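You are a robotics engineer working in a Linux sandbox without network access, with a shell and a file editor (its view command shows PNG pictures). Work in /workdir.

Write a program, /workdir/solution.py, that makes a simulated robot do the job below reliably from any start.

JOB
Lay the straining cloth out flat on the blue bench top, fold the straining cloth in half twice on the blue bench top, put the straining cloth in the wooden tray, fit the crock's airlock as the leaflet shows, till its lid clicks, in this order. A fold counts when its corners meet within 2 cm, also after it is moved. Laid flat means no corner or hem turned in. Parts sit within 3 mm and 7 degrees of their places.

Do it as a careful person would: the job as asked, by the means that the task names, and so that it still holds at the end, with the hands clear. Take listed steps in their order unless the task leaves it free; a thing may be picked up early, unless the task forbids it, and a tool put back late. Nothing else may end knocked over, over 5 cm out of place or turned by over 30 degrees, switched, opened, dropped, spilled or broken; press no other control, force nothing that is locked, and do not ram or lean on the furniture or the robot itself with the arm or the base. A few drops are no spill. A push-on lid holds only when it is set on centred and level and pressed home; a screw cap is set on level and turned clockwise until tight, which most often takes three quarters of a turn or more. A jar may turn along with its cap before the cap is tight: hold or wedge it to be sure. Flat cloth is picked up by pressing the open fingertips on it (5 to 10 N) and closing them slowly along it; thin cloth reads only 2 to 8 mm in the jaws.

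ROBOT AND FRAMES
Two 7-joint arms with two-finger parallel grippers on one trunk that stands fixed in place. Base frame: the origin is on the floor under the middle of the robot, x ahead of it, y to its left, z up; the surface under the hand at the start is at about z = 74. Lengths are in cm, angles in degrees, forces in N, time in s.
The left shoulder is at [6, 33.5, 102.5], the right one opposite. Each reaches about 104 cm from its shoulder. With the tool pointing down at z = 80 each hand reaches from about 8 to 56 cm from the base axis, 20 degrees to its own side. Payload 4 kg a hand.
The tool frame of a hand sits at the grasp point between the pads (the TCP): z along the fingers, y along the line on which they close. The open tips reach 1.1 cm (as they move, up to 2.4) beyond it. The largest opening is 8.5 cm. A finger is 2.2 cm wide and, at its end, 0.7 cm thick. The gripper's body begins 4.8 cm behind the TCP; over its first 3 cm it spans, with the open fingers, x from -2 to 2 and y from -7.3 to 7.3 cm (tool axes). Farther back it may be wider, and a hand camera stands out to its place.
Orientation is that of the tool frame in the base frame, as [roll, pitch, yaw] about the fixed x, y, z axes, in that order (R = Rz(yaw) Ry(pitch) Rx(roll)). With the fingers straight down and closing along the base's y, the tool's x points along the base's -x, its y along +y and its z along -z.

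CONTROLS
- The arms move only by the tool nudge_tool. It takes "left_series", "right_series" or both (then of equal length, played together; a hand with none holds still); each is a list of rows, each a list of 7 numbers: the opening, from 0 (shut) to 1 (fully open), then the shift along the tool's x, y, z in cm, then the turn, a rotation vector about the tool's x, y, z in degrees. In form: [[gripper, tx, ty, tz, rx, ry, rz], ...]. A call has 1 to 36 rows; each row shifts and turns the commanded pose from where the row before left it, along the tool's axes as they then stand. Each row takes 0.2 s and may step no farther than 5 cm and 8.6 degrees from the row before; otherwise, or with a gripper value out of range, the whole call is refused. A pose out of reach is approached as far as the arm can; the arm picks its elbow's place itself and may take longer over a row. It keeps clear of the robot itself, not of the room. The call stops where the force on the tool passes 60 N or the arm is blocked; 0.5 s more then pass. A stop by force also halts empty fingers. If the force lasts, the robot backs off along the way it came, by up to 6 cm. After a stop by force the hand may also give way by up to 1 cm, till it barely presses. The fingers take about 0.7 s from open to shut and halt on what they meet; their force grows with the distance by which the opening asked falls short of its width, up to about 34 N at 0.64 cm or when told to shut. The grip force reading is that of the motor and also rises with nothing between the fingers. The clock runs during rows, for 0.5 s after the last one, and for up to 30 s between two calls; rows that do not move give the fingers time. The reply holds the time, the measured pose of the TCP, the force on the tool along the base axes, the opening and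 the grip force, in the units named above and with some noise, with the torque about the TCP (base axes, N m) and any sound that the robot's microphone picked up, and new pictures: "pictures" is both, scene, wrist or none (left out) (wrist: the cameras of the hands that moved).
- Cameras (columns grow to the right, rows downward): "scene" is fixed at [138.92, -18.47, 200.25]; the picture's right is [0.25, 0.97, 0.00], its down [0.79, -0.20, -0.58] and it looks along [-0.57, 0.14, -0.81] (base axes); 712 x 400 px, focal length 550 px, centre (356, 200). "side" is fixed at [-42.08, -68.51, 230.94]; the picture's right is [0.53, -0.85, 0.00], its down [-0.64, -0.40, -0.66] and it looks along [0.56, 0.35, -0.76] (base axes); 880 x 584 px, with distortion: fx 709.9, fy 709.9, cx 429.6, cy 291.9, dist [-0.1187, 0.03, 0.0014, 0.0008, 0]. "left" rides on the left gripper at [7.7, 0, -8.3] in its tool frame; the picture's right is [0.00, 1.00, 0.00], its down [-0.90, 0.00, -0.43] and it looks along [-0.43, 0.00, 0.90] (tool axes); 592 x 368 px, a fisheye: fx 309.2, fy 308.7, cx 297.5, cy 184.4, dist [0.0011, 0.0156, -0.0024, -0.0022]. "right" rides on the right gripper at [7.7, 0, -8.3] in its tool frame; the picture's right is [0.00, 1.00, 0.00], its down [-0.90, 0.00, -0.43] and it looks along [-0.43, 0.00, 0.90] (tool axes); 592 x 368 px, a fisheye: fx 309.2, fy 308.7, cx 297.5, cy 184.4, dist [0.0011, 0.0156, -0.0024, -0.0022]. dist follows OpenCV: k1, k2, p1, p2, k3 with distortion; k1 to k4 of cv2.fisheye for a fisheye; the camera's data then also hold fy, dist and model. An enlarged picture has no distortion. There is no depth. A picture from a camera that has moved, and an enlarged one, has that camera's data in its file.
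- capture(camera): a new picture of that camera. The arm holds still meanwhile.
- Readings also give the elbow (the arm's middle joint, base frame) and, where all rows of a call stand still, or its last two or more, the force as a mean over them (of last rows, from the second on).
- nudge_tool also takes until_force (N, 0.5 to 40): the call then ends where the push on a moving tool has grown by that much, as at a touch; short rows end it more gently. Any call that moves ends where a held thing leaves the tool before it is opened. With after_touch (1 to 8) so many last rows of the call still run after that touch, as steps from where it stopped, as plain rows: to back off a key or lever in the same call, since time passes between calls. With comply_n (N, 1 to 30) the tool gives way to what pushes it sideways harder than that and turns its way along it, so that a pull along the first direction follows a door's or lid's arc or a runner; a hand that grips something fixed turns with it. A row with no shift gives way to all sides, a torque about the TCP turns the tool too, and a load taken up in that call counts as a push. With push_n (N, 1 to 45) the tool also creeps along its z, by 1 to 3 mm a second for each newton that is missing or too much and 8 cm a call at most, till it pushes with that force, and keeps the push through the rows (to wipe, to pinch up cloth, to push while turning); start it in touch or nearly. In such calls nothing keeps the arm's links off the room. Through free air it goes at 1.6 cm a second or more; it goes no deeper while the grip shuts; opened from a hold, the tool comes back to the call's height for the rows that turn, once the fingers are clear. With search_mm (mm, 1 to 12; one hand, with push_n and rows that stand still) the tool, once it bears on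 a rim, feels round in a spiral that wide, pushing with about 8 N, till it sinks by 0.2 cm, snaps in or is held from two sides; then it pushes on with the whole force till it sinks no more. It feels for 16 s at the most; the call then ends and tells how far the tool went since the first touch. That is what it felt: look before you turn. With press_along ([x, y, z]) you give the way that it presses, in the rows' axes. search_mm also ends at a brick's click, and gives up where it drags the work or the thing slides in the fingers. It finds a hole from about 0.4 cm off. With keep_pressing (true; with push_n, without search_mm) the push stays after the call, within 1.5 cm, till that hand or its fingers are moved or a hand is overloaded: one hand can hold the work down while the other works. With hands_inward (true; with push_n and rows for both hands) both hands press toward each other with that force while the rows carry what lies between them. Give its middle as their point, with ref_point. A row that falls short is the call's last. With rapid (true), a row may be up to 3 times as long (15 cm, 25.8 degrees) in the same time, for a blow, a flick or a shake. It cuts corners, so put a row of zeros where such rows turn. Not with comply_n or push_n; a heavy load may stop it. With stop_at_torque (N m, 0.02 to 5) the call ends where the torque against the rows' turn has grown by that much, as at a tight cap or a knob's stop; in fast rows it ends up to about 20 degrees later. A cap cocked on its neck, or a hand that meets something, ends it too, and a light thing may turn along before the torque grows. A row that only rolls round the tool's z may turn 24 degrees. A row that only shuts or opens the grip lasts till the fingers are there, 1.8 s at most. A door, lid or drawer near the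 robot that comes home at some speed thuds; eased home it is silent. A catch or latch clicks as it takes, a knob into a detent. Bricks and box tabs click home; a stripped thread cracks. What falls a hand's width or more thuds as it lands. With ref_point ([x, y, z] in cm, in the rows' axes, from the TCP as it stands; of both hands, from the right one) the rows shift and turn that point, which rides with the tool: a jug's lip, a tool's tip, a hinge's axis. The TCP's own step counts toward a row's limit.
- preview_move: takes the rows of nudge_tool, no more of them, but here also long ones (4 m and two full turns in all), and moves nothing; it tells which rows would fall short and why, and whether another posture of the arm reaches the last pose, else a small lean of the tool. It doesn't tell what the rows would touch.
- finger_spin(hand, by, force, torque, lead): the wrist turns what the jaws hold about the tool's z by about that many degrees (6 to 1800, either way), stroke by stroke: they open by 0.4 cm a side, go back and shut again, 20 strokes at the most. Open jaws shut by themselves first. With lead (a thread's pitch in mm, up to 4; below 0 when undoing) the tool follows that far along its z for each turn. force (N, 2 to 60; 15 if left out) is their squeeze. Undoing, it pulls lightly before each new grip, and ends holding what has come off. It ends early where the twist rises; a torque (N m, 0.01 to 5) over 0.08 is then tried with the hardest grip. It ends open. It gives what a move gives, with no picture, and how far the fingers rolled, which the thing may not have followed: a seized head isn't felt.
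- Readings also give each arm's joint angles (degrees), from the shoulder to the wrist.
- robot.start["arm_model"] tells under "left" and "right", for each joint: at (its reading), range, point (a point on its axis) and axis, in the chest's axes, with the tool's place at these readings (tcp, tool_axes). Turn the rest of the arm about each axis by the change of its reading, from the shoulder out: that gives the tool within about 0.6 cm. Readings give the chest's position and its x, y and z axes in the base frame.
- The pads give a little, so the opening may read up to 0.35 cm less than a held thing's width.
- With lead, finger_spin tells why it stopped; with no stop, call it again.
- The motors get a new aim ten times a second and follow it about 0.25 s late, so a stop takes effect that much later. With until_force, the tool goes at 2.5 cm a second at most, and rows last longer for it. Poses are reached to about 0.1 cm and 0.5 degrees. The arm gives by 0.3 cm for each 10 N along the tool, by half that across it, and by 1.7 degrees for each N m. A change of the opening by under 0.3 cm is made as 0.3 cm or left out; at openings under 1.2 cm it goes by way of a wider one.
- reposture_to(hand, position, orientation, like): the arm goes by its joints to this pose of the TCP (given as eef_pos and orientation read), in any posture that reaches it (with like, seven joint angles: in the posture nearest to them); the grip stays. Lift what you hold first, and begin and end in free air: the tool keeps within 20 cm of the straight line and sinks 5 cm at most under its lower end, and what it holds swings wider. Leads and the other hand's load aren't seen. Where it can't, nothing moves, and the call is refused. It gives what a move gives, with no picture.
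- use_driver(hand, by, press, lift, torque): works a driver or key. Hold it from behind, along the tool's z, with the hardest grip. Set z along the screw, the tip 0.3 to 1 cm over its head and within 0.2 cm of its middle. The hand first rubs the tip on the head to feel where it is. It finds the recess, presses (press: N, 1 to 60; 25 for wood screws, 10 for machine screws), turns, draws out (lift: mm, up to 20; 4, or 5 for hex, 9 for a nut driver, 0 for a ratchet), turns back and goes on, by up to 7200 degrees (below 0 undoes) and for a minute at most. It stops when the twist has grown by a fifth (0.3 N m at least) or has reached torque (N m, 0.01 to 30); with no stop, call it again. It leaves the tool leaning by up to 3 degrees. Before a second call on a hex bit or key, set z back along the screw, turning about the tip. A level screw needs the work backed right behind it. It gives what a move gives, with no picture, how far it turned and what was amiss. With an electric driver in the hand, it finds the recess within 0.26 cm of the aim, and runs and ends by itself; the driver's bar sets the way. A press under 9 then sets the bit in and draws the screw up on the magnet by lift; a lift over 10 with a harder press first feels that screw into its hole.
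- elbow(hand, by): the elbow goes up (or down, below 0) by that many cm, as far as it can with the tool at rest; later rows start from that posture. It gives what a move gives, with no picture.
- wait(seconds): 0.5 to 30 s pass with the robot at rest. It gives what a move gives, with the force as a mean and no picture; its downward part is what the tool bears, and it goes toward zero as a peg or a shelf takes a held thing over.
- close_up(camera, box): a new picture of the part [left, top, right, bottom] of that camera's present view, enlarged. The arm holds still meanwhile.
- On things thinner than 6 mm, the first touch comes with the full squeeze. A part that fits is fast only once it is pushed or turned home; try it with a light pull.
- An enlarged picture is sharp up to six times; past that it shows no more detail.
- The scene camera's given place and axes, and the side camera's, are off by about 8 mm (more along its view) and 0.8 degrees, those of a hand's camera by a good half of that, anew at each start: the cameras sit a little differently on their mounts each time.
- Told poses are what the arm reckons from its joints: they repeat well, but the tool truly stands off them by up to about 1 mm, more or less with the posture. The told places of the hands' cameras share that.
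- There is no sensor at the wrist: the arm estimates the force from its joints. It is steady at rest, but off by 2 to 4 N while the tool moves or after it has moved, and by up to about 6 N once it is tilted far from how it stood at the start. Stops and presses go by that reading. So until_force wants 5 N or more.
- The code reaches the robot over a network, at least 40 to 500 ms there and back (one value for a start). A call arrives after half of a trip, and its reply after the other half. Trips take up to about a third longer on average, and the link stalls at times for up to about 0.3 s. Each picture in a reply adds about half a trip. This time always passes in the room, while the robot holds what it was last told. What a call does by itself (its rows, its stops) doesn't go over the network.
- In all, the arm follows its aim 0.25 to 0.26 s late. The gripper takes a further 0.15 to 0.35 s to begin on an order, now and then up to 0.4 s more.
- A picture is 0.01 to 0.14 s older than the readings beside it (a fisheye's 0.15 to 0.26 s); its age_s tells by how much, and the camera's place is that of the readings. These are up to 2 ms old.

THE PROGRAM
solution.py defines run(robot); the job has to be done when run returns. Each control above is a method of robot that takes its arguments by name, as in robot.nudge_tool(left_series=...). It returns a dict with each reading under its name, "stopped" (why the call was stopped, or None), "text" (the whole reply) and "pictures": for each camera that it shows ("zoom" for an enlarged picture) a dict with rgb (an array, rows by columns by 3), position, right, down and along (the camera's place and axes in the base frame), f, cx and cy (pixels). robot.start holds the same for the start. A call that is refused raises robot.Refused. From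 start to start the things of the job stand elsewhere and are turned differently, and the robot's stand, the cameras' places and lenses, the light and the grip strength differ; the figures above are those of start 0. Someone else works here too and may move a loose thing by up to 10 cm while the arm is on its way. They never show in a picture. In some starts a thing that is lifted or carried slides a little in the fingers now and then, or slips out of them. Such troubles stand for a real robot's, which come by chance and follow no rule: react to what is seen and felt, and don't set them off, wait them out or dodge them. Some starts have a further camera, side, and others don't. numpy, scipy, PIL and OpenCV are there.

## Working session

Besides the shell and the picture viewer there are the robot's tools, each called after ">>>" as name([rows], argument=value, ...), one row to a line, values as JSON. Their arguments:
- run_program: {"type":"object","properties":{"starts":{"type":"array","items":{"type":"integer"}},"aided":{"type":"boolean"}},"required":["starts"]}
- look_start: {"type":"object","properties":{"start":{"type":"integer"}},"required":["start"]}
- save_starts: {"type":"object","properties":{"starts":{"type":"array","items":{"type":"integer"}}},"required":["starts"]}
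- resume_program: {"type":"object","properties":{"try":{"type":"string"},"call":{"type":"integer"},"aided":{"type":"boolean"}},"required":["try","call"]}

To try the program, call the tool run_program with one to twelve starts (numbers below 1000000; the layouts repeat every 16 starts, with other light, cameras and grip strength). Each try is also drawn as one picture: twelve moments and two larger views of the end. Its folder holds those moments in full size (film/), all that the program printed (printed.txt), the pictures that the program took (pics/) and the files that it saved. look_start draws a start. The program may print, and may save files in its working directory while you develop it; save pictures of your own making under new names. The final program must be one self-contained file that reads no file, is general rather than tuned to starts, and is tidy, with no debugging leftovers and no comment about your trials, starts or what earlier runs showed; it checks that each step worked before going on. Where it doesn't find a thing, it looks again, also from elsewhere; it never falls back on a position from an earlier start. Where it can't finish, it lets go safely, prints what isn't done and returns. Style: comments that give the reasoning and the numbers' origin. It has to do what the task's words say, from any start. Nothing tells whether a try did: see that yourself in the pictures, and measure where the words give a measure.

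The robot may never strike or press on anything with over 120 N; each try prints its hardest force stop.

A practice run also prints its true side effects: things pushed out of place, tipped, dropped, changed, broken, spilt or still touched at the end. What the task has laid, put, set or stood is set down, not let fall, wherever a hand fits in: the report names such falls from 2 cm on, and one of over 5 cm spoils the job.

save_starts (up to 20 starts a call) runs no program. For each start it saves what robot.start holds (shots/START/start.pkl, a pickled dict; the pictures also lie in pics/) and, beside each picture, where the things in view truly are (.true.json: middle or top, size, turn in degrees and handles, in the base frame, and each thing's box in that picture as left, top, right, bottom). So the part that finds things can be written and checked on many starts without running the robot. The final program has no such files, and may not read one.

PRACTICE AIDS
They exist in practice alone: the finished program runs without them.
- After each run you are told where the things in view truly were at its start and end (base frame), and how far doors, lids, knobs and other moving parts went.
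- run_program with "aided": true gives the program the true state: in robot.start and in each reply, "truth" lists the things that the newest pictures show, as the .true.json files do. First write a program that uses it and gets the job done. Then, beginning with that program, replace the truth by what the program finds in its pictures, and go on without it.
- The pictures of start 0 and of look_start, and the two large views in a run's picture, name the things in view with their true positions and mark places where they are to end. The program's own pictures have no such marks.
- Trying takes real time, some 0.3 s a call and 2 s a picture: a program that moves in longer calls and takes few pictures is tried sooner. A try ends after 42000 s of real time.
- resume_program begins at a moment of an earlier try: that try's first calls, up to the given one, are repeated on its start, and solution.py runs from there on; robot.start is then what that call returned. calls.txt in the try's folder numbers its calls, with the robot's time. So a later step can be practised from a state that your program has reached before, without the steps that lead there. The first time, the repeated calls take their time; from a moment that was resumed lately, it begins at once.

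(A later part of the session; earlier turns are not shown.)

```bash
cd /workdir && f(){ grep -v -E 'capture|close_up' | sed 's/; the commanded pose.*//; s/<lay_flat//; s/<put_cloth_away//g' | cut -c1-330; }; echo 22; awk '/#107 /,/#154 /' runs/016_start22/log.txt | f; echo 18; sed -n 156,188p runs/016_start18/log.txt | f
```

```text
22
  #107 t275.4 slide<quarter_turn<fold_twice | l p[52.5, -8.0, 79.5] F[1, 1, 0] g0.00/25 J[30, 58, -15, 62, 3, 62, 5] | r p[59.1, -37.5, 79.6] F[1, 0, 1] g0.00/25 J[8, 45, 28, 95, -42, 45, -2]
  #108 t276.7 slide<quarter_turn<fold_twice | l p[52.4, -8.0, 77.1] F[1, 1, 1] g0.00/25 J[30, 60, -14, 63, 3, 59, 5] | r p[59.1, -37.6, 77.3] F[-1, 0, 0] g0.00/24 J[8, 48, 28, 96, -44, 43, 0]
  #109 t281.9 slide<quarter_turn<fold_twice | l p[43.6, -9.2, 76.6] F[2, 1, 7] g0.00/25 J[41, 49, -5, 88, -7, 36, -30] | r p[66.9, -28.4, 76.6] F[-2, 0, 6] g0.00/25 J[9, 57, 21, 71, -33, 57, 14]
  #110 t287.0 slide<quarter_turn<fold_twice | l p[39.6, -16.3, 76.6] F[0, 3, 7] g0.00/25 J[67, 51, 18, 86, -21, 37, -85] | r p[69.6, -9.2, 76.6] F[-2, 0, 6] g0.00/24 J[20, 68, 11, 44, -20, 71, 36]
  #111 t288.5 slide<quarter_turn<fold_twice | l p[37.5, -16.8, 82.2] F[0, 1, 1] g0.00/24 J[71, 45, 21, 86, -19, 43, -88] | r p[71.4, -8.7, 82.2] F[1, 0, 1] g0.00/25 J[19, 68, 12, 32, -20, 82, 33]
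PEEK slid TRUE [[73.9, -3.4, 74.2], [74.0, -3.6, 74.1], [35.3, -3.9, 74.3], [34.6, -3.7, 74.4]] top 74.7 open 0.51
  #113 t290.3 see_cloth<see<quarter_turn | l p[37.5, -16.8, 90.1] F[2, 1, 0] g0.00/24 J[72, 39, 23, 81, -16, 54, -91] | r p[66.8, -9.9, 92.8] F[0, -1, -1] g0.00/24 J[20, 54, 11, 44, -18, 84, 34] | left hand out of reach, approached as far as the arm can: row 3 (row 3: the arm would meet the other arm; short by 2.6 cm and 0.0 deg
  #114 t291.8 rest<see_cloth<see | l p[37.5, -16.8, 91.8] F[0, 1, -1] g8.52/0 J[72, 38, 24, 80, -16, 55, -92] | r p[65.9, -10.3, 95.4] F[0, 0, 1] g8.52/0 J[20, 51, 11, 44, -17, 87, 33] | left hand out of reach, approached as far as the arm can: row 1 (row 1: the arm would meet the other arm; short by 2.3 cm and 0.0 degrees)
  #115 t292.8 rest<see_cloth<see | l p[37.5, -16.8, 91.9] F[0, 1, -1] g8.52/0 J[72, 38, 24, 79, -16, 56, -92] | left hand out of reach, approached as far as the arm can: row 1 (row 1: the arm would meet the other arm; short by 2.9 cm and 0.0 degrees)
  #116 t295.1 rest<see_cloth<see | r p[48.9, -30.9, 102.1] F[-1, 0, 1] g8.52/0 J[23, 19, 28, 90, -9, 73, 6]
  #117 t300.6 rest<see_cloth<see | l p[49.0, 31.0, 102.0] F[0, 0, 0] g8.52/0 J[3, 18, 1, 90, 0, 72, -2]
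  #118 t303.9 see_cloth<see<quarter_turn | l p[49.0, 31.0, 102.0] F[1, 1, 0] g8.52/0 J[3, 18, 1, 90, 0, 72, -2] | r p[50.9, -28.2, 115.2] F[1, 1, 0] g8.52/0 J[-5, 20, 9, 68, -28, 98, 101]
SEEN open 0.50 angle 0.5 size [39.  17.2] gaps [0.1 0.2 0.1 0.3] sides [-0.2  0.7 -0.2  0.4] spill 0.6 corners [[34.4, -4.3], [33.6, -21.3], [73.3, -20.9], [73.8, -3.9]] 
     TRUE [[73.9, -3.4, 74.2], [74.0, -3.6, 74.1], [35.3, -3.9, 74.3], [34.6, -3.7, 74.4]] top 74.7 open 0.51
  #120 t309.4 slide<slide_to_edge<at_edge | l p[40.5, -7.8, 79.3] F[1, 1, 0] g0.00/25 J[19, 45, -25, 109, -31, 13, -4] | r p[40.3, -18.2, 79.6] F[0, 1, -1] g0.00/24 J[5, 36, 9, 127, -67, 38, 62]
  #121 t310.7 slide<slide_to_edge<at_edge | l p[40.5, -7.8, 77.0] F[1, 0, 1] g0.00/25 J[18, 49, -26, 109, -31, 10, -2] | r p[40.3, -18.2, 77.2] F[1, 0, 0] g0.00/25 J[4, 40, 7, 128, -72, 36, 68]
  #122 t313.9 slide<slide_to_edge<at_edge | l p[36.5, -8.2, 76.4] F[4, 1, 10] g0.00/24 J[18, 49, -32, 116, -33, -1, -4] | r p[36.7, -17.3, 76.4] F[3, 0, 9] g0.00/24 J[3, 40, 3, 133, -80, 33, 79]
  #123 t316.0 slide<slide_to_edge<at_edge | l p[36.2, -6.1, 81.9] F[1, 1, 1] g0.00/25 J[18, 39, -29, 118, -34, 9, -6] | r p[36.5, -19.3, 82.0] F[1, 1, 0] g0.00/25 J[3, 30, 9, 132, -62, 40, 62]
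PEEK slid TRUE [[69.8, -2.8, 74.2], [69.9, -3.0, 74.1], [30.9, -4.1, 74.1], [30.3, -4.0, 74.1]] top 74.6 open 0.5
  #125 t320.4 see_cloth<see<see_again | l p[48.9, 31.1, 101.9] F[0, 0, 0] g8.52/0 J[3, 18, 1, 90, 0, 72, -2] | r p[50.7, -28.3, 115.0] F[1, 1, -1] g8.52/0 J[-2, 19, 13, 70, -29, 98, 103]
SEEN open 0.50 angle 1.5 size [39.  17.2] gaps [0.1 0.1 0.1 0.2] sides [-0.5  0.1 -0.1  0.4] spill 0.4 corners [[30.2, -4.6], [30.5, -21.3], [69.6, -20.3], [69.6, -3.2]] 
     TRUE [[69.8, -2.8, 74.2], [69.9, -3.0, 74.1], [30.9, -4.1, 74.1], [30.3, -4.0, 74.1]] top 74.6 open 0.5
  #127 t324.7 take_corners<fold<fold_twice | l p[57.8, 8.7, 100.7] F[1, 1, 1] g6.53/0 J[-4, 35, -14, 81, -38, 64, 10] | r p[57.7, -34.6, 100.6] F[3, 0, -1] g6.53/0 J[-10, 41, 26, 72, -51, 98, 39]
  #128 t326.1 lift_elbow<take_corners<fold | r p[57.7, -34.5, 100.6] F[2, 0, -2] g6.53/0 J[-16, 40, 15, 71, -45, 94, 36] | right hand out of reach, approached as far as the arm can: row 1
  #129 t327.1 lift_elbow<take_corners<fold | l p[57.8, 8.7, 100.6] F[2, 1, 1] g6.53/0 J[-4, 35, -14, 81, -38, 64, 10] | left hand out of reach, approached as far as the arm can: row 1
  #130 t330.9 take_corners<fold<fold_twice | l p[29.2, -1.6, 82.7] F[-1, 2, 1] g6.53/0 J[-3, 62, -21, 139, -109, 53, 116] | r p[29.1, -24.1, 82.7] F[4, 4, -2] g6.53/0 J[-33, 57, 7, 130, -52, 69, 99]
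  #131 t332.5 lift_elbow<take_corners<fold | l p[29.2, -1.6, 82.7] F[0, 1, 1] g6.53/0 J[0, 61, -17, 139, -108, 57, 115] | left hand out of reach, approached as far as the arm can: row 1
  #132 t334.0 take_corners<fold<fold_twice | l p[29.0, -1.5, 74.4] F[1, 2, 0] g6.53/0 J[3, 82, -14, 141, -124, 73, 138] | r p[29.0, -24.1, 74.3] F[3, 3, -1] g6.53/0 J[-41, 73, 5, 131, -65, 60, 116]
  #133 t334.9 take_corners<fold<fold_twice | l p[29.0, -1.5, 74.4] F[1, 2, 0] g6.53/0 J[3, 82, -14, 141, -124, 73, 138] | r p[29.0, -24.1, 74.3] F[3, 3, -1] g6.53/0 J[-41, 73, 5, 131, -65, 59, 116]
  #134 t335.9 take_corners<fold<fold_twice | l p[29.3, -1.8, 74.5] F[1, 2, -1] g6.53/0 J[4, 82, -14, 141, -125, 72, 137] | r p[29.3, -24.0, 74.5] F[4, 4, -2] g6.53/0 J[-41, 73, 4, 130, -65, 60, 115]
  #135 t340.0 take_corners<fold<fold_twice | l p[30.3, -5.1, 75.2] F[1, -6, 0] g0.24/30 J[8, 80, -19, 138, -130, 71, 134] | r p[30.3, -20.7, 75.2] F[2, 8, -1] g0.27/8 J[-37, 73, 1, 133, -71, 58, 116]
  #136 t343.6 squeeze<take_corners<fold | r p[30.2, -20.4, 75.3] F[2, 4, -2] g0.24/30 J[-37, 73, 1, 133, -71, 58, 117]
PEEK faced TRUE [[69.6, -2.8, 74.2], [69.7, -3.0, 74.1], [30.9, -3.9, 75.5], [30.3, -3.8, 75.6]] top 75.6 open 0.51
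  #138 t347.8 fold<fold_twice | l p[49.8, -4.8, 94.3] F[0, -10, -1] g0.24/30 J[-27, 78, -86, 103, -131, -26, 26] | r p[49.5, -19.7, 94.0] F[3, 12, -2] g0.24/30 J[-8, 41, 14, 104, -64, 84, -39]
  #139 t348.7 fold<fold_twice | l p[49.8, -4.8, 94.3] F[-1, -10, -1] g0.24/30 J[-27, 78, -86, 103, -131, -26, 26] | r p[49.5, -19.7, 94.1] F[3, 12, -2] g0.24/30 J[-8, 41, 14, 104, -64, 84, -39]
  #140 t349.7 fold<fold_twice | l p[49.8, -4.7, 94.4] F[1, -18, -1] g0.24/30 J[-27, 78, -87, 103, -132, -27, 26] | r p[49.6, -19.9, 94.1] F[3, 21, -1] g0.24/30 J[-8, 41, 14, 104, -64, 84, -40]
  #141 t350.7 fold<fold_twice | r p[49.6, -20.2, 94.0] F[2, 22, 0] g0.24/30 J[-8, 41, 15, 104, -64, 84, -40]
  #142 t354.6 fold<fold_twice | l p[69.2, -4.8, 77.6] F[0, -21, 3] g0.27/30 J[2, 82, -64, 44, -144, -61, -6] | r p[69.0, -18.9, 77.4] F[1, 23, 0] g0.32/31 J[9, 67, 29, 57, -60, 79, -126]
  #143 t355.6 fold<fold_twice | l p[69.2, -4.8, 77.6] F[0, -21, 3] g0.27/30 J[2, 82, -64, 44, -144, -61, -6]
  #144 t356.5 fold<fold_twice | l p[69.4, -4.6, 77.4] F[-2, -21, 2] g0.27/30 J[2, 82, -64, 44, -144, -61, -6]
PEEK down TRUE [[69.5, -2.7, 74.5], [69.6, -2.9, 74.1], [68.7, -4.0, 77.9], [68.9, -3.9, 78.0]] top 78.0 open 0.25
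  #146 t360.4 let_go_of_faces<fold<fold_twice | l p[69.7, -0.2, 81.6] F[1, 1, 2] g1.96/0 J[-2, 76, -63, 47, -145, -64, -6] | r p[68.7, -23.3, 81.7] F[0, 1, -1] g2.01/0 J[7, 63, 31, 57, -57, 83, -127]
PEEK free TRUE [[71.3, -5.6, 74.2], [71.4, -5.7, 74.1], [71.6, -6.0, 74.5], [72.2, -6.3, 74.4]] top 75.7 open 0.26
  #148 t363.9 let_go_of_faces<fold<fold_twice | l p[72.2, -0.1, 80.2] F[1, 1, 2] g0.00/25 J[1, 80, -64, 37, -145, -68, -2] | r p[71.1, -23.6, 80.2] F[1, 2, -2] g0.00/24 J[5, 68, 31, 49, -58, 85, -130]
  #149 t365.2 let_go_of_faces<fold<fold_twice | l p[72.0, 1.7, 90.2] F[1, 1, 0] g0.00/24 J[-3, 71, -66, 42, -146, -70, -4] | r p[71.1, -25.4, 90.4] F[2, 1, -3] g0.00/23 J[3, 62, 32, 42, -55, 94, -136]
  #150 t370.4 rest<let_go_of_faces<fold | l p[70.0, 1.8, 97.8] F[1, 1, 1] g0.00/25 J[-4, 65, -69, 43, -147, -75, -7] | r p[49.0, -32.1, 102.2] F[-1, 1, 1] g8.52/0 J[14, 18, 17, 90, -4, 73, 2]
  #151 t378.8 rest<let_go_of_faces<fold | l p[49.0, 31.0, 102.0] F[1, 0, 1] g0.00/25 J[0, 18, -3, 90, 1, 72, -3]
  #152 t382.1 see_cloth<see<fold | l p[49.0, 31.0, 101.9] F[1, 0, 1] g8.52/0 J[0, 18, -3, 90, 1, 72, -3] | r p[51.0, -27.9, 115.3] F[1, 0, 0] g8.52/0 J[-9, 19, 1, 68, -24, 96, 98]
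  #153 t383.0 see_cloth<see<fold | r p[51.0, -27.9, 115.3] F[1, 0, -1] g8.52/0 J[-9, 19, 1, 68, -24, 96, 98]
  #154 t384.0 see_cloth<see<fold | r p[50.9, -27.1, 115.2] F[2, 1, -1] g8.52/0 J[-9, 20, 1, 68, -26, 96, 98]
18
     TRUE [[74.5, -8.1, 74.1], [75.2, -10.1, 74.1], [35.9, -9.9, 74.0], [35.1, -9.7, 74.0]] top 75.8 open 0.51
  #122 t305.5 take_corners<fold<fold_twice | l p[58.0, 3.1, 100.8] F[0, 0, -1] g6.47/0 J[1, 36, -15, 79, -37, 61, 5] | r p[57.8, -40.2, 100.8] F[0, 0, 0] g6.51/0 J[-25, 43, 7, 64, -40, 97, 35]
  #123 t306.5 lift_elbow<take_corners<fold | l p[58.0, 3.2, 100.8] F[0, -1, 0] g6.47/0 J[1, 36, -15, 79, -37, 61, 5] | left hand out of reach, approached as far as the arm can: row 1
  #124 t310.1 take_corners<fold<fold_twice | l p[34.8, -7.2, 83.0] F[2, 0, -2] g6.47/0 J[-4, 64, -33, 127, -109, 41, 106] | r p[34.6, -29.8, 82.9] F[2, 0, 1] g6.51/0 J[-39, 57, 2, 115, -45, 75, 85]
  #125 t311.8 lift_elbow<take_corners<fold | l p[34.8, -7.2, 83.0] F[1, -2, 0] g6.47/0 J[10, 58, -14, 127, -108, 58, 98] | left hand out of reach, approached as far as the arm can: row 1
  #126 t313.4 take_corners<fold<fold_twice | l p[34.7, -7.1, 74.5] F[1, -2, -1] g6.47/0 J[14, 74, -13, 130, -127, 70, 119] | r p[34.4, -29.8, 74.4] F[2, 1, 0] g6.51/0 J[-44, 70, 1, 118, -55, 65, 97]
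  #127 t317.5 take_corners<fold<fold_twice | l p[35.6, -10.6, 75.4] F[0, -10, -1] g0.24/31 J[17, 72, -15, 127, -130, 67, 115] | r p[35.4, -26.5, 75.2] F[2, 9, 0] g0.28/9 J[-42, 69, -2, 120, -58, 62, 98]
  #128 t321.2 squeeze<take_corners<fold | r p[35.2, -26.1, 75.3] F[1, 2, 0] g0.24/31 J[-42, 69, -2, 120, -58, 62, 98]
PEEK faced TRUE [[73.8, -8.4, 74.1], [74.4, -10.3, 74.1], [36.0, -9.6, 75.5], [35.2, -9.5, 75.7]] top 75.8 open 0.5
  #130 t325.8 fold<fold_twice | l p[55.4, -10.1, 95.0] F[-1, -14, -3] g0.24/31 J[9, 46, -15, 90, -72, 50, -64] | r p[54.7, -25.2, 94.0] F[3, 12, 0] g0.24/31 J[-13, 47, 14, 89, -62, 91, -45]
  #131 t326.8 fold<fold_twice | l p[55.4, -10.1, 95.0] F[-1, -13, -3] g0.24/32 J[9, 46, -15, 90, -72, 50, -64] | r p[54.7, -25.2, 94.0] F[3, 12, 1] g0.24/32 J[-13, 47, 14, 90, -62, 91, -45]
  #132 t327.8 fold<fold_twice | l p[55.6, -9.9, 94.8] F[-1, -20, -2] g0.24/31 J[9, 47, -15, 89, -71, 50, -64] | r p[54.9, -25.3, 94.0] F[3, 19, 2] g0.24/31 J[-13, 48, 14, 89, -62, 91, -45]
  #133 t328.8 fold<fold_twice | l p[55.5, -9.8, 94.8] F[-1, -26, -4] g0.24/31 J[9, 47, -15, 89, -71, 51, -64] | r p[54.8, -25.4, 94.0] F[5, 25, 2] g0.24/31 J[-13, 47, 14, 89, -62, 91, -46]
  #134 t332.8 fold<fold_twice | l p[75.1, -9.4, 77.9] F[-3, -26, -1] g0.35/32 J[26, 70, 13, 45, -51, 50, -145] | r p[74.1, -23.6, 77.6] F[4, 29, 4] g0.32/31 J[3, 72, 29, 44, -61, 82, -128]
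  #135 t333.8 fold<fold_twice | l p[75.1, -9.4, 77.9] F[-3, -26, 0] g0.35/31 J[26, 70, 13, 45, -51, 50, -145] | r p[74.1, -23.6, 77.5] F[4, 29, 4] g0.32/31 J[3, 72, 29, 44, -61, 82, -127]
  #136 t334.8 fold<fold_twice | l p[75.1, -9.4, 77.5] F[-3, -30, -1] g0.28/31 J[27, 71, 14, 45, -51, 50, -146] | r p[74.0, -24.2, 77.4] F[4, 30, 1] g0.32/31 J[3, 72, 30, 43, -60, 82, -128]
PEEK down TRUE [[74.3, -8.5, 74.4], [74.6, -10.5, 74.0], [74.8, -9.1, 77.8], [74.9, -9.0, 78.0]] top 78.0 open 0.25
  #138 t338.8 let_go_of_faces<fold<fold_twice | l p[75.5, -4.1, 81.2] F[1, 0, -1] g1.99/0 J[25, 64, 15, 52, -49, 50, -145] | r p[73.4, -29.2, 81.5] F[2, 1, 0] g1.99/0 J[0, 69, 32, 43, -57, 86, -129]
PEEK free TRUE [[75.4, -10.9, 74.1], [75.5, -12.9, 74.1], [77.2, -11.5, 74.2], [78.3, -12.0, 74.1]] top 76.6 open 0.27
  #140 t342.3 let_go_of_faces<fold<fold_twice | l p[78.0, -3.8, 80.0] F[0, -1, 0] g0.00/25 J[23, 69, 16, 43, -48, 54, -147] | r p[75.9, -29.5, 80.0] F[0, 1, 1] g0.00/24 J[-2, 75, 32, 30, -58, 90, -134]
  #141 t344.4 let_go_of_faces<fold<fold_twice | l p[77.8, -2.2, 90.0] F[0, -1, 0] g0.00/25 J[23, 61, 17, 44, -46, 59, -150] | r p[75.7, -31.1, 90.1] F[1, 2, 0] g0.00/24 J[-2, 62, 33, 41, -59, 88, -127]
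  #142 t349.5 rest<let_go_of_faces<fold | l p[48.4, 32.0, 102.8] F[0, 0, 0] g8.50/0 J[6, 17, 4, 90, 2, 73, -4] | r p[49.0, -32.0, 102.1] F[1, 0, 1] g8.50/0 J[17, 19, 19, 89, -3, 74, 1]
  #143 t353.6 see_cloth<see<fold | l p[48.5, 32.0, 102.8] F[-1, 0, 0] g8.50/0 J[6, 17, 4, 90, 2, 73, -4] | r p[56.5, -32.6, 115.3] F[0, 1, 1] g8.50/0 J[-13, 30, 0, 52, -23, 103, 97]
  #144 t354.6 see_cloth<see<fold | l p[48.5, 32.0, 102.8] F[-1, 0, 0] g8.50/0 J[6, 17, 4, 90, 2, 73, -4] | r p[56.5, -32.6, 115.3] F[0, 1, 0] g8.50/0 J[-13, 30, 0, 52, -23, 103, 97]
  #145 t355.6 see_cloth<see<fold | l p[49.0, 31.0, 102.0] F[0, -1, 0] g8.50/0 J[4, 18, 3, 89, -1, 72, -1] | r p[56.3, -32.1, 115.2] F[1, 0, 1] g8.50/0 J[-14, 29, -1, 53, -25, 102, 100]
SEEN open 0.27 angle -11.5 size [19.5 17.2] gaps [0.4 0.3 0.2 0.8] sides [-0.2  1.5 -0.3  1.3] spill 1.7 corners [[59.5, -9.5], [56.0, -26.2], [76.7, -30.2], [79.9, -13.6]] 
     TRUE [[76.9, -13.0, 74.1], [76.8, -14.8, 74.1], [79.0, -13.9, 74.2], [80.2, -14.4, 74.1]] top 76.3 open 0.28
MISSES [ 0.06  3.29 -0.55  2.86]
Starting over with the cloth: the corners of the fold do not meet
```

```bash
cd /workdir && cat kin.py; cat mock.py; cat mock2.py; head -c 1500 runs/016_start27/calls.txt
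```

```text
import pickle,numpy as np,math
from scipy.spatial.transform import Rotation as Rot
D=pickle.load(open('/workdir/shots/0/start.pkl','rb'))
def fk(h,q):
    m=D['arm_model'][h]; R=np.eye(3); t=np.array(D['chest position'],float); P=[];A=[]
    for a,p,dq in zip(m['axis'],m['point'],np.array(q)-m['at']):
        a=np.array(a);p=np.array(p); P.append(R@p+t); A.append(R@a)
        Q=Rot.from_rotvec(a*math.radians(dq)).as_matrix(); t=t+R@(p-Q@p); R=R@Q
    return R@m['tcp']+t,R@np.array(m['tool_axes']).T,np.array(P),np.array(A)
def ik(h,q,p,R,n=25):
    q=np.array(q,float)
    for i in range(n):
        p0,R0,P,A=fk(h,q); e=np.r_[p-p0,20*Rot.from_matrix(R@R0.T).as_rotvec()]
        J=np.r_[np.cross(A,p0-P).T,20*A.T]; Ji=J.T@np.linalg.inv(J@J.T+0.5*np.eye(6))
        g=np.r_[np.cross(A[:3],P[3]-P[:3])[:,2],0,0,0,0]*0.004
        dq=Ji@e+(np.eye(7)-Ji@J)@g; q=q+np.degrees(dq)*min(1,0.3/np.abs(dq).max())
    return q,np.linalg.norm(e)
def side(h,alpha,theta,roll):
    """fingers point alpha from +x toward the other hand, theta below level; roll 0: camera far side, 90: on top, 180: near side"""
    s=1 if h=='right' else -1; a=math.radians(alpha*s); t=math.radians(theta)
    z=np.array([math.cos(a)*math.cos(t),math.sin(a)*math.cos(t),-math.sin(t)]); far=s*np.array([math.sin(a),-math.cos(a),0]); top=np.array([math.cos(a)*math.sin(t),math.sin(a)*math.sin(t),math.cos(t)])
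    x=far*math.cos(math.radians(roll))+top*math.sin(math.radians(roll)); return np.c_[x,np.cross(z,x),z]
if __name__=='__main__':
    np.set_printoptions(precision=0,suppress=True,linewidth=200)
    import json
    c=json.load(open('start0/pics/000_side.json'))
    import cv2
    def ray(u,v,z):
        n=cv2.undistortPoints(np.array([[[u,v]]],float),np.array([[709.9,0,429.6],[0,709.9,291.9],[0,0,1]]),np.array([-0.1187,0.03,0.0014,0.0008,0]))[0,0]
        d=np.array(c['right'])*n[0]+np.array(c['down'])*n[1]+np.array(c['along']); o=np.array(c['position']); return o+d*(z-o[2])/d[2]
    for uv in ((268,515),(128,428),(487,541),(190,392),(410,555)): print(uv,ray(*uv,74))
    for h in ('left','right'):
      sg=1 if h=='left' else -1
      for edge in (33,43):
        for y0 in (-10,-20):
          for al,th in ((70,15),(70,30),(55,30)):
            for r0,r1 in ((180,0),(0,-180)):
                q=[0,20,0,90,0,70,0]; q,e=ik(h,q,np.array([45,sg*25,100.]),side(h,90,90,0),60)
                p=np.array([edge-2,y0+sg*9,75.])
                for k in np.linspace(0,1,8): q,e=ik(h,q,np.array([45,sg*25,100.])*(1-k)+p*k,side(h,90+(al-90)*k,90+(th-90)*k,r0*k),8)
                q1,e1=ik(h,q,p,side(h,al,th,r0),30); P=fk(h,q1)[2]; q=q1
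                for k in np.linspace(0,1,10): q,e=ik(h,q,p+[25*k,0,15*math.sin(math.pi*k)],side(h,al+(90-al)*k,th+(50-th)*k,r0+(r1-r0)*k),8)
                print(h[0],edge,y0,al,th,r0,q1,'wrist',P[5],'elbow',P[3],'->',q)
# dry run of solution.py against a kinematic mock: catches exceptions and refused rows
import sys,pickle,json,glob,numpy as np,os
from scipy.spatial.transform import Rotation as Rot
os.makedirs('/tmp/mock',exist_ok=True)
src=open('solution.py').read()
o=pickle.load(open('runs/004_start3/survey.pkl','rb')); d=pickle.load(open('shots/3/start.pkl','rb'))
T=[]
for q in o: T+=q.get('truth',[])
RC=dict(pickle.load(open('runs/006_start3/rec.pkl','rb'))); R11=dict(pickle.load(open('runs/011_start3/rec.pkl','rb')))
os.chdir('/tmp/mock')
class R:
    class Refused(Exception): pass
    def __init__(s):
        s.start=dict(d,truth=T); s.st=dict(s.start); s.t=0
    def nudge_tool(s,**k):
        for h in('left','right'):
            rows=k.get(h+'_series')
            if not rows: continue
            assert len(rows)<=36; json.dumps(rows)
            p=np.array(s.st[h+'_eef_pos']); M=Rot.from_euler('xyz',s.st[h+'_orientation'],degrees=True)
            for r in rows:
                assert 0<=r[0]<=1 and np.linalg.norm(r[1:4])<=5 and np.linalg.norm(r[4:])<=8.6,r
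                p=p+M.apply(r[1:4]); M=M*Rot.from_rotvec(r[4:],degrees=True)
            s.st[h+'_eef_pos']=list(np.round(p,2)); s.st[h+'_orientation']=list(M.as_euler('xyz',degrees=True)); s.st[h+'_finger_gap']=max(0.2,r[0]*8.5); n=len(rows)
        s.st['time']=round(s.st['time']+n*0.2+0.7,1); return dict(s.st)
    def capture(s,camera): return dict(s.st,pictures=RC['A'+camera]['pictures'] if camera in('left','right') else {})
    def close_up(s,camera,box):
        tag=sys._getframe(2).f_locals.get('tag',''); tag={'pass0':'heap','iron':'pass3'}.get(tag,tag)
        if tag in R11: return R11[tag]
        return dict(s.st,pictures=RC['Aleft']['pictures']|{'zoom':RC['Aleft']['pictures']['left']})
    def wait(s,seconds): return dict(s.st)
if len(sys.argv)>1: src=src.replace("log('layout'",'idx='+sys.argv[1]+";log('layout'")
if len(sys.argv)>2: T=[dict(t,tilt=90) if 'cup' in t['name'] else t for t in T]
src=src.replace('log(\'FAILED\',key); return','pass')
g={}; exec(compile(src,'/workdir/solution.py','exec'),g); r=R(); g['run'](r); print('ok',r.st['time'])
import sys,pickle,json,types,collections
from dv import *
import kin,t4,builtins
import dv; G=dv.__dict__
G["peek"]=G["note"]=lambda *a:None
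NAMES={'crock':'cider crock','ring':'green neck ring','lid':'red airlock lid','block':'drilled block','bung':'rubber bung','cup':'airlock cup','float':'yellow float'}
LIM=np.array([175,126,175,145,175,117,175])
def where():
    f=sys._getframe(2); n=[]
    while f and f.f_code.co_name!='run':
        if f.f_code.co_name not in('play','go','aim','<lambda>','g'): n.append(f.f_code.co_name)
        f=f.f_back
    return n[0] if n else 'run'
class Mock:
    class Refused(Exception): pass
    def __init__(s,i):
        s.T=pickle.load(open('/tmp/layouts.pkl','rb'))[i]; s.start=pickle.load(open('shots/%d/start.pkl'%i,'rb')); s.st=dict(s.start,stopped=None,text='snap'); s.bad=collections.defaultdict(float); s.times=collections.defaultdict(float)
        s.q={h:np.array(s.start[h+'_joint angles']) for h in HANDS}; tb=s.T['blue bench top_top']['top']; s.bench=Bench(tb[0]-34.8,tb[1]-62.8,tb[1]+62.8)
        s.things={n:np.array(s.T[m]['centre'][:2]) for n,m in NAMES.items()}; s.solid=0.3; s.site=None; s.name=None; s.lane=0; s.lanes=[]
    def flag(s,k,v):
        if v>0: s.bad[k]=max(s.bad[k],round(float(v),1))
    def nudge_tool(s,**k):
        json.dumps(k); w=where(); hs=[h for h in HANDS if h+'_series' in k]; n=len(k[hs[0]+'_series']); assert 0<n<=36
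        if w=='insert' and 'until_force' in k: pass
        cur={h:Way(np.array(s.st[h+'_eef_pos']),Rot.from_euler('xyz',s.st[h+'_orientation'],degrees=True).as_matrix(),s.st[h+'_finger_gap']) for h in HANDS}
        s.st['stopped']=None
        if w=='pinch_pass' and 'until_force' in k: n=max(1,n-3); s.st['stopped']='touch'
        for j in range(n):
            for h in hs:
                r=k[h+'_series'][j]; assert 0<=r[0]<=1 and np.linalg.norm(r[1:4])<=5 and np.linalg.norm(r[4:])<=8.6,r
                c=cur[h]; cur[h]=c=Way(c.p+c.R@r[1:4],c.R@Rot.from_rotvec(r[4:],degrees=True).as_matrix(),r[0]*8.5)
                q0=s.q[h]; s.q[h]=t4.ik(h,q0,c.p,c.R); e=distance(kin.fk(h,s.q[h])[0],c.p)*3
                s.flag((w,h,'ik'),e-1); s.flag((w,h,'jump'),abs(s.q[h]-q0).max()-45)
                for a in range(7): s.flag((w,h,'j%d'%(a+1)),abs(s.q[h][a])-LIM[a])
                if s.site and s.site.tray and w not in('insert','seat_home','push'):
                    s.flag((w,h,'things'),0.7-clearance(c,posts_of({a:b for a,b in s.site.things.items() if a!=s.name})))
                    if w!='move_tray': s.flag((w,h,'tray'),0.2-clearance(c,tray_posts(s.site.tray)))
                    if os.environ.get('T') and w!='move_tray' and clearance(c,tray_posts(s.site.tray))<0.2:
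                        C,r=hand_balls(c); Pp=np.array(tray_posts(s.site.tray)); d=np.hypot(np.maximum(0,distance(C[:,None,:2],Pp[None,:,:2])-1.2),np.maximum(0,C[:,None,2]-TRAY_TOP))-r[:,None]; b=d.min(1).argmin()
                        builtins.print(w,h,'ball',b,(C[b]-np.r_[s.site.tray.centre,TRAY_TOP]).round(1),r[b],d.min().round(1))
                C,r=hand_balls(c); C,r=C[[3,4,8,9]+list(range(10,18))],r[[3,4,8,9]+list(range(10,18))]
                dx,dz=s.bench.edge-C[:,0],C[:,2]-TOP
                s.flag((w,h,'bench'),0.1-(np.where((dx>0)&(dz>0),np.hypot(dx,dz),np.maximum(dx,dz))-r).min())
                P=kin.fk(h,s.q[h])[2]; s.flag((w,h,'wall'),P[3:,1].max()+3-s.bench.left)
                s.flag((w,h,'trunk'),16-np.hypot(*P[5,:2]))
            s.flag((w,'hands'),2-hands_apart(cur['left'],cur['right']))
        for h in hs:
            s.st[h+'_eef_pos']=list(cur[h].p); s.st[h+'_orientation']=list(Rot.from_matrix(cur[h].R).as_euler('xyz',degrees=True)); s.st[h+'_joint angles']=list(s.q[h])
            solid={'move_tray':0.75}.get(w,0.3) if s.name is None else width_of(PARTS[s.name])
            s.st[h+'_finger_gap']=max(solid,cur[h].gap); s.st[h+'_gripper_force']=22
        if os.environ.get('V'): builtins.print('%-16s'%w,*['%s %s p%s ey%.0f'%(h[0],s.q[h].round().astype(int).tolist(),cur[h].p.round().astype(int).tolist(),kin.fk(h,s.q[h])[2][3,1]) for h in hs])
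        dt=n*0.2+0.75; s.st['time']+=dt; s.times[w]+=dt; assert s.st['time']<900,s.out[:5]; return dict(s.st)
    def reposture_to(s,hand,position,orientation,like):
        s.flag(('reposture',hand,str(s.q[hand].round())),1); s.q[hand]=kin.ik(hand,like,np.array(position),downward(),40)[0]
        s.st[hand+'_eef_pos']=position; s.st[hand+'_orientation']=orientation; s.st[hand+'_joint angles']=list(s.q[hand]); return dict(s.st)
    def elbow(s,hand,by):
        s.q[hand]=t4.elbow_up(hand,s.q[hand]); s.st[hand+'_joint angles']=list(s.q[hand]); s.st['time']+=2; s.times['elbow']+=2; return dict(s.st)
    def capture(s,camera): s.st['time']+=0.6; return s.start
    def close_up(s,camera,box): s.st['time']+=0.6; return {'pictures':{'zoom':s.start['pictures'][camera]}}
class FakeCloth:
    def __init__(s,centre,size,angle=0,open=1,gaps=(0,0,0,0)):
        s.centre=np.array(centre,float); s.size=np.array(size,float); s.angle=angle; s.open=open; s.gaps=np.array(gaps,float); s.mask=np.zeros((2,2),bool); s.points=np.zeros((2,2,2)); s.plan=s
        s.corners=s.centre+spun(np.array([(-1,1),(-1,-1),(1,-1),(1,1)])*s.size/2,angle)
        s.rim=np.concatenate([np.linspace(s.corners[k-1],s.corners[k],100) for k in range(4)])
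    def at(s,m,p): return (abs(spun(p-s.centre,-s.angle))<s.size/2).all(-1)*1.0
    def outline(s,sizes):
        c=s.corners.copy(); tips=np.array([p+unit(s.centre-p)*g for p,g in zip(c,s.gaps)]); return Outline(c,s.angle,s.size,tips,s.gaps,0)
    def hem_ends(s): return [(s.centre+(3,8),np.array([0,1.])),(s.centre+(-2,-8),np.array([0,-1.]))]
def trial(i,deep):
    M=Mock(i); b=M.bench; e=b.edge; t=M.T['wooden tray_top']; tray=Tray(np.array(t['top'][:2]),wrap(t['yaw'],90),np.array([26.5,26.5]))
    heap=FakeCloth(M.T['straining cloth']['centre'][:2],(17,19),0,0.24)
    G['find_bench']=lambda p:b; G['find_tray']=lambda p,_:M.site.tray if M.site else tray; G['edge_near']=lambda *a:e
    G['find_things']=lambda p,b,known=(),skip=():{a:c for a,c in M.things.items() if a not in skip}
    Eyes.calibrate=lambda s,h:s.plain[h][1:]
    Site.cloth_in=lambda s,*a:(setattr(M,'site',s),M.cloth)[1]; M.cloth=heap
    D,W=(LENGTH,WIDTH) if deep else (WIDTH,LENGTH)
    def seq(lane):
        yield FakeCloth((e+22,lane),(D,W),10,0.6,(9,2,4,12))
        yield FakeCloth((e+22,lane),(W,D),-5,0.7,(2,9,12,4))
        yield FakeCloth((e+22,lane),(D,W),-5,0.8,(3,3,9,9))
        yield FakeCloth((e+22,lane),(D,W),4,0.9,(1,1,3,3))
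        yield FakeCloth((e+40.4-D/2,lane),(D,W))
    def hook(name,after,before=None):
        f=getattr(ClothWork,name+'0',getattr(ClothWork,name)); setattr(ClothWork,name+'0',f)
        def g(s,*a,**k):
            r=f(s,*a,**k); after(s,r,*a); return r
        g.__name__=name; setattr(ClothWork,name,g)
    def chosen(s,r,*a):
        M.lanes.append(round(s.lane-b.left+62.8)); M.lane=s.lane
        if not hasattr(M,'seq'): M.seq=seq(s.lane)
    def nxt(s,r,*a): M.cloth=next(M.seq)
    def slid(s,r,spots,pivot,target,turn):
        c=M.cloth; size,ang=c.size,c.angle+turn
        if abs(ang)>45: size,ang=size[::-1],wrap(ang,90)
        M.cloth=FakeCloth(target+spun(c.centre-pivot,turn),size,ang,c.open,c.gaps)
    def let(s,r,*a):
        if sys._getframe(2).f_code.co_name=='fold':
            c=M.cloth; M.cloth=FakeCloth(c.centre+spun((c.size[0]/4,0),c.angle),c.size*(0.5,1),c.angle)
    hook('choose_lane',chosen); hook('pinch_pass',nxt); hook('face_pass',nxt); hook('slide',slid); hook('let_go_of_faces',let)
    ClothWork.check_in_tray=lambda *a:None
    def locate(s,guess,edges,reach,rise=0,axis=UP,**k):
        s.eyes.enlarged('left',guess,4); return Circle(guess,axis,0.2 if guess[2]<82 and abs(M.axes[M.name][2])<0.5 else 0.9)
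    Airlock.locate=locate
    rng=np.random.default_rng(i); M.axes={n:UP for n in PARTS}
    if M.T['airlock cup']['tilt']>45: M.axes['cup']=np.r_[heading(-6) if i==2 else unit(M.things['float']-M.things['cup']),0]
    if os.environ.get('FALL'):
        for n in ('bung','cup','float','lid'): M.axes[n]=np.r_[heading(rng.uniform(0,360)),0]
    G['lying']=lambda plan,name:(np.r_[M.things[name],plan.z],M.axes[name]*(1 if name in('cup','bung') else rng.choice([-1,1])))
    G['upside_down']=lambda p,c,name:M.axes[name][2]<-0.5
    t0=getattr(Airlock,'t0',Airlock.shift_part); Airlock.t0=t0
    def g(s,name,middle,axis,R0,xy,R1):
        r=t0(s,name,middle,axis,R0,xy,R1); M.axes[name]=R1@R0.T@M.axes[name]; M.things[name]=xy; return r
    Airlock.shift_part=g
    l0=getattr(Airlock,'l0',Airlock.lying_cup_grip); Airlock.l0=l0
    def g(s,*a):
        r=l0(s,*a); M.out.append(('cup cost',round(r[0],1))); return r
    Airlock.lying_cup_grip=g
    f0=getattr(Airlock,'f0',Airlock.fit); Airlock.f0=f0
    def fit(s,name): M.name=name; f0(s,name)
    Airlock.fit=fit
    G['print']=lambda *a,**k:M.out.append(a); M.out=[]
    if os.environ.get('NOCLOTH'): G['put_cloth_away']=lambda *a:None
    run(M)
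    import builtins
    builtins.print(i,'edge %.1f yb %.0f lane %.0f t %.0f'%(e,b.left-62.8,M.lane-b.left+62.8,M.st['time']),M.lanes[-5:],[o for o in M.out if o[0] not in('lane','sunk','MISSES','SIDES')][:3],'\n    ',' '.join('%s=%s'%('.'.join(k),v) for k,v in M.bad.items()),flush=True)
    return M
if __name__=='__main__':
    from multiprocessing import Pool
    def one(a): 
        M=trial(*a); return dict(M.times)
    with Pool(os.cpu_count()) as p: r=p.map(one,[(i,int(sys.argv[1])) for i in (map(int,sys.argv[2:]) if sys.argv[2:] else range(15))])
    print({k:round(v) for k,v in r[0].items()})
1 3.3 s nudge_tool
2 3.5 s capture
3 3.8 s capture
4 7.2 s nudge_tool
5 7.4 s capture
6 7.7 s capture
7 12.1 s nudge_tool
8 12.2 s close_up
9 15.1 s nudge_tool
10 15.3 s capture
11 19.2 s nudge_tool
12 21.3 s nudge_tool
13 23.0 s nudge_tool
14 28.1 s nudge_tool
15 30.0 s nudge_tool
16 33.8 s nudge_tool
17 34.0 s capture
18 37.7 s nudge_tool
19 38.5 s nudge_tool
20 43.4 s reposture_to
21 46.7 s nudge_tool
22 46.9 s close_up
23 51.7 s nudge_tool
24 53.2 s nudge_tool
25 54.2 s nudge_tool
26 58.3 s nudge_tool
27 59.2 s nudge_tool
28 63.5 s nudge_tool
29 65.9 s nudge_tool
30 66.1 s capture
31 70.1 s nudge_tool
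32 75.4 s nudge_tool
33 77.5 s nudge_tool
34 81.7 s nudge_tool
35 81.9 s close_up
36 89.0 s nudge_tool
37 90.4 s nudge_tool
38 91.5 s nudge_tool
39 95.0 s nudge_tool
40 95.9 s nudge_tool
41 99.4 s nudge_tool
42 103.8 s nudge_tool
43 106.0 s nudge_tool
44 106.2 s capture
45 109.5 s nudge_tool
46 114.6 s nudge_tool
47 116.7 s nudge_tool
48 120.8 s nudge_tool
49 121.0 s close_up
50 126.8 s nudge_tool
51 128.2 s nudge_tool
52 129.5 s nudge_tool
53 133.0 s nudge_tool
54 133.9 s nudge_tool
55 138.2 s nudge_tool
56 139.5 s nudge_tool
57 139.7 s capture
58 143.7 s nudge_tool
59 148.8 s nudge_tool
60 150.9 s nudge_tool
61 154.8 s nudge_tool
62 155.0 s close_up
63 160.8 s nudge_tool
64 162.3 s nudge_tool
65 163.4 s nudge_tool
66 167.4 s nudge_tool
67 168.3 s nudge_tool
68 170.8 s nudge_tool
69 174.7 s nudge_tool
70 177.0 s nudge_tool
71 177.2 s capture
72 180.4 s nudge_tool
73 185.7 s
```

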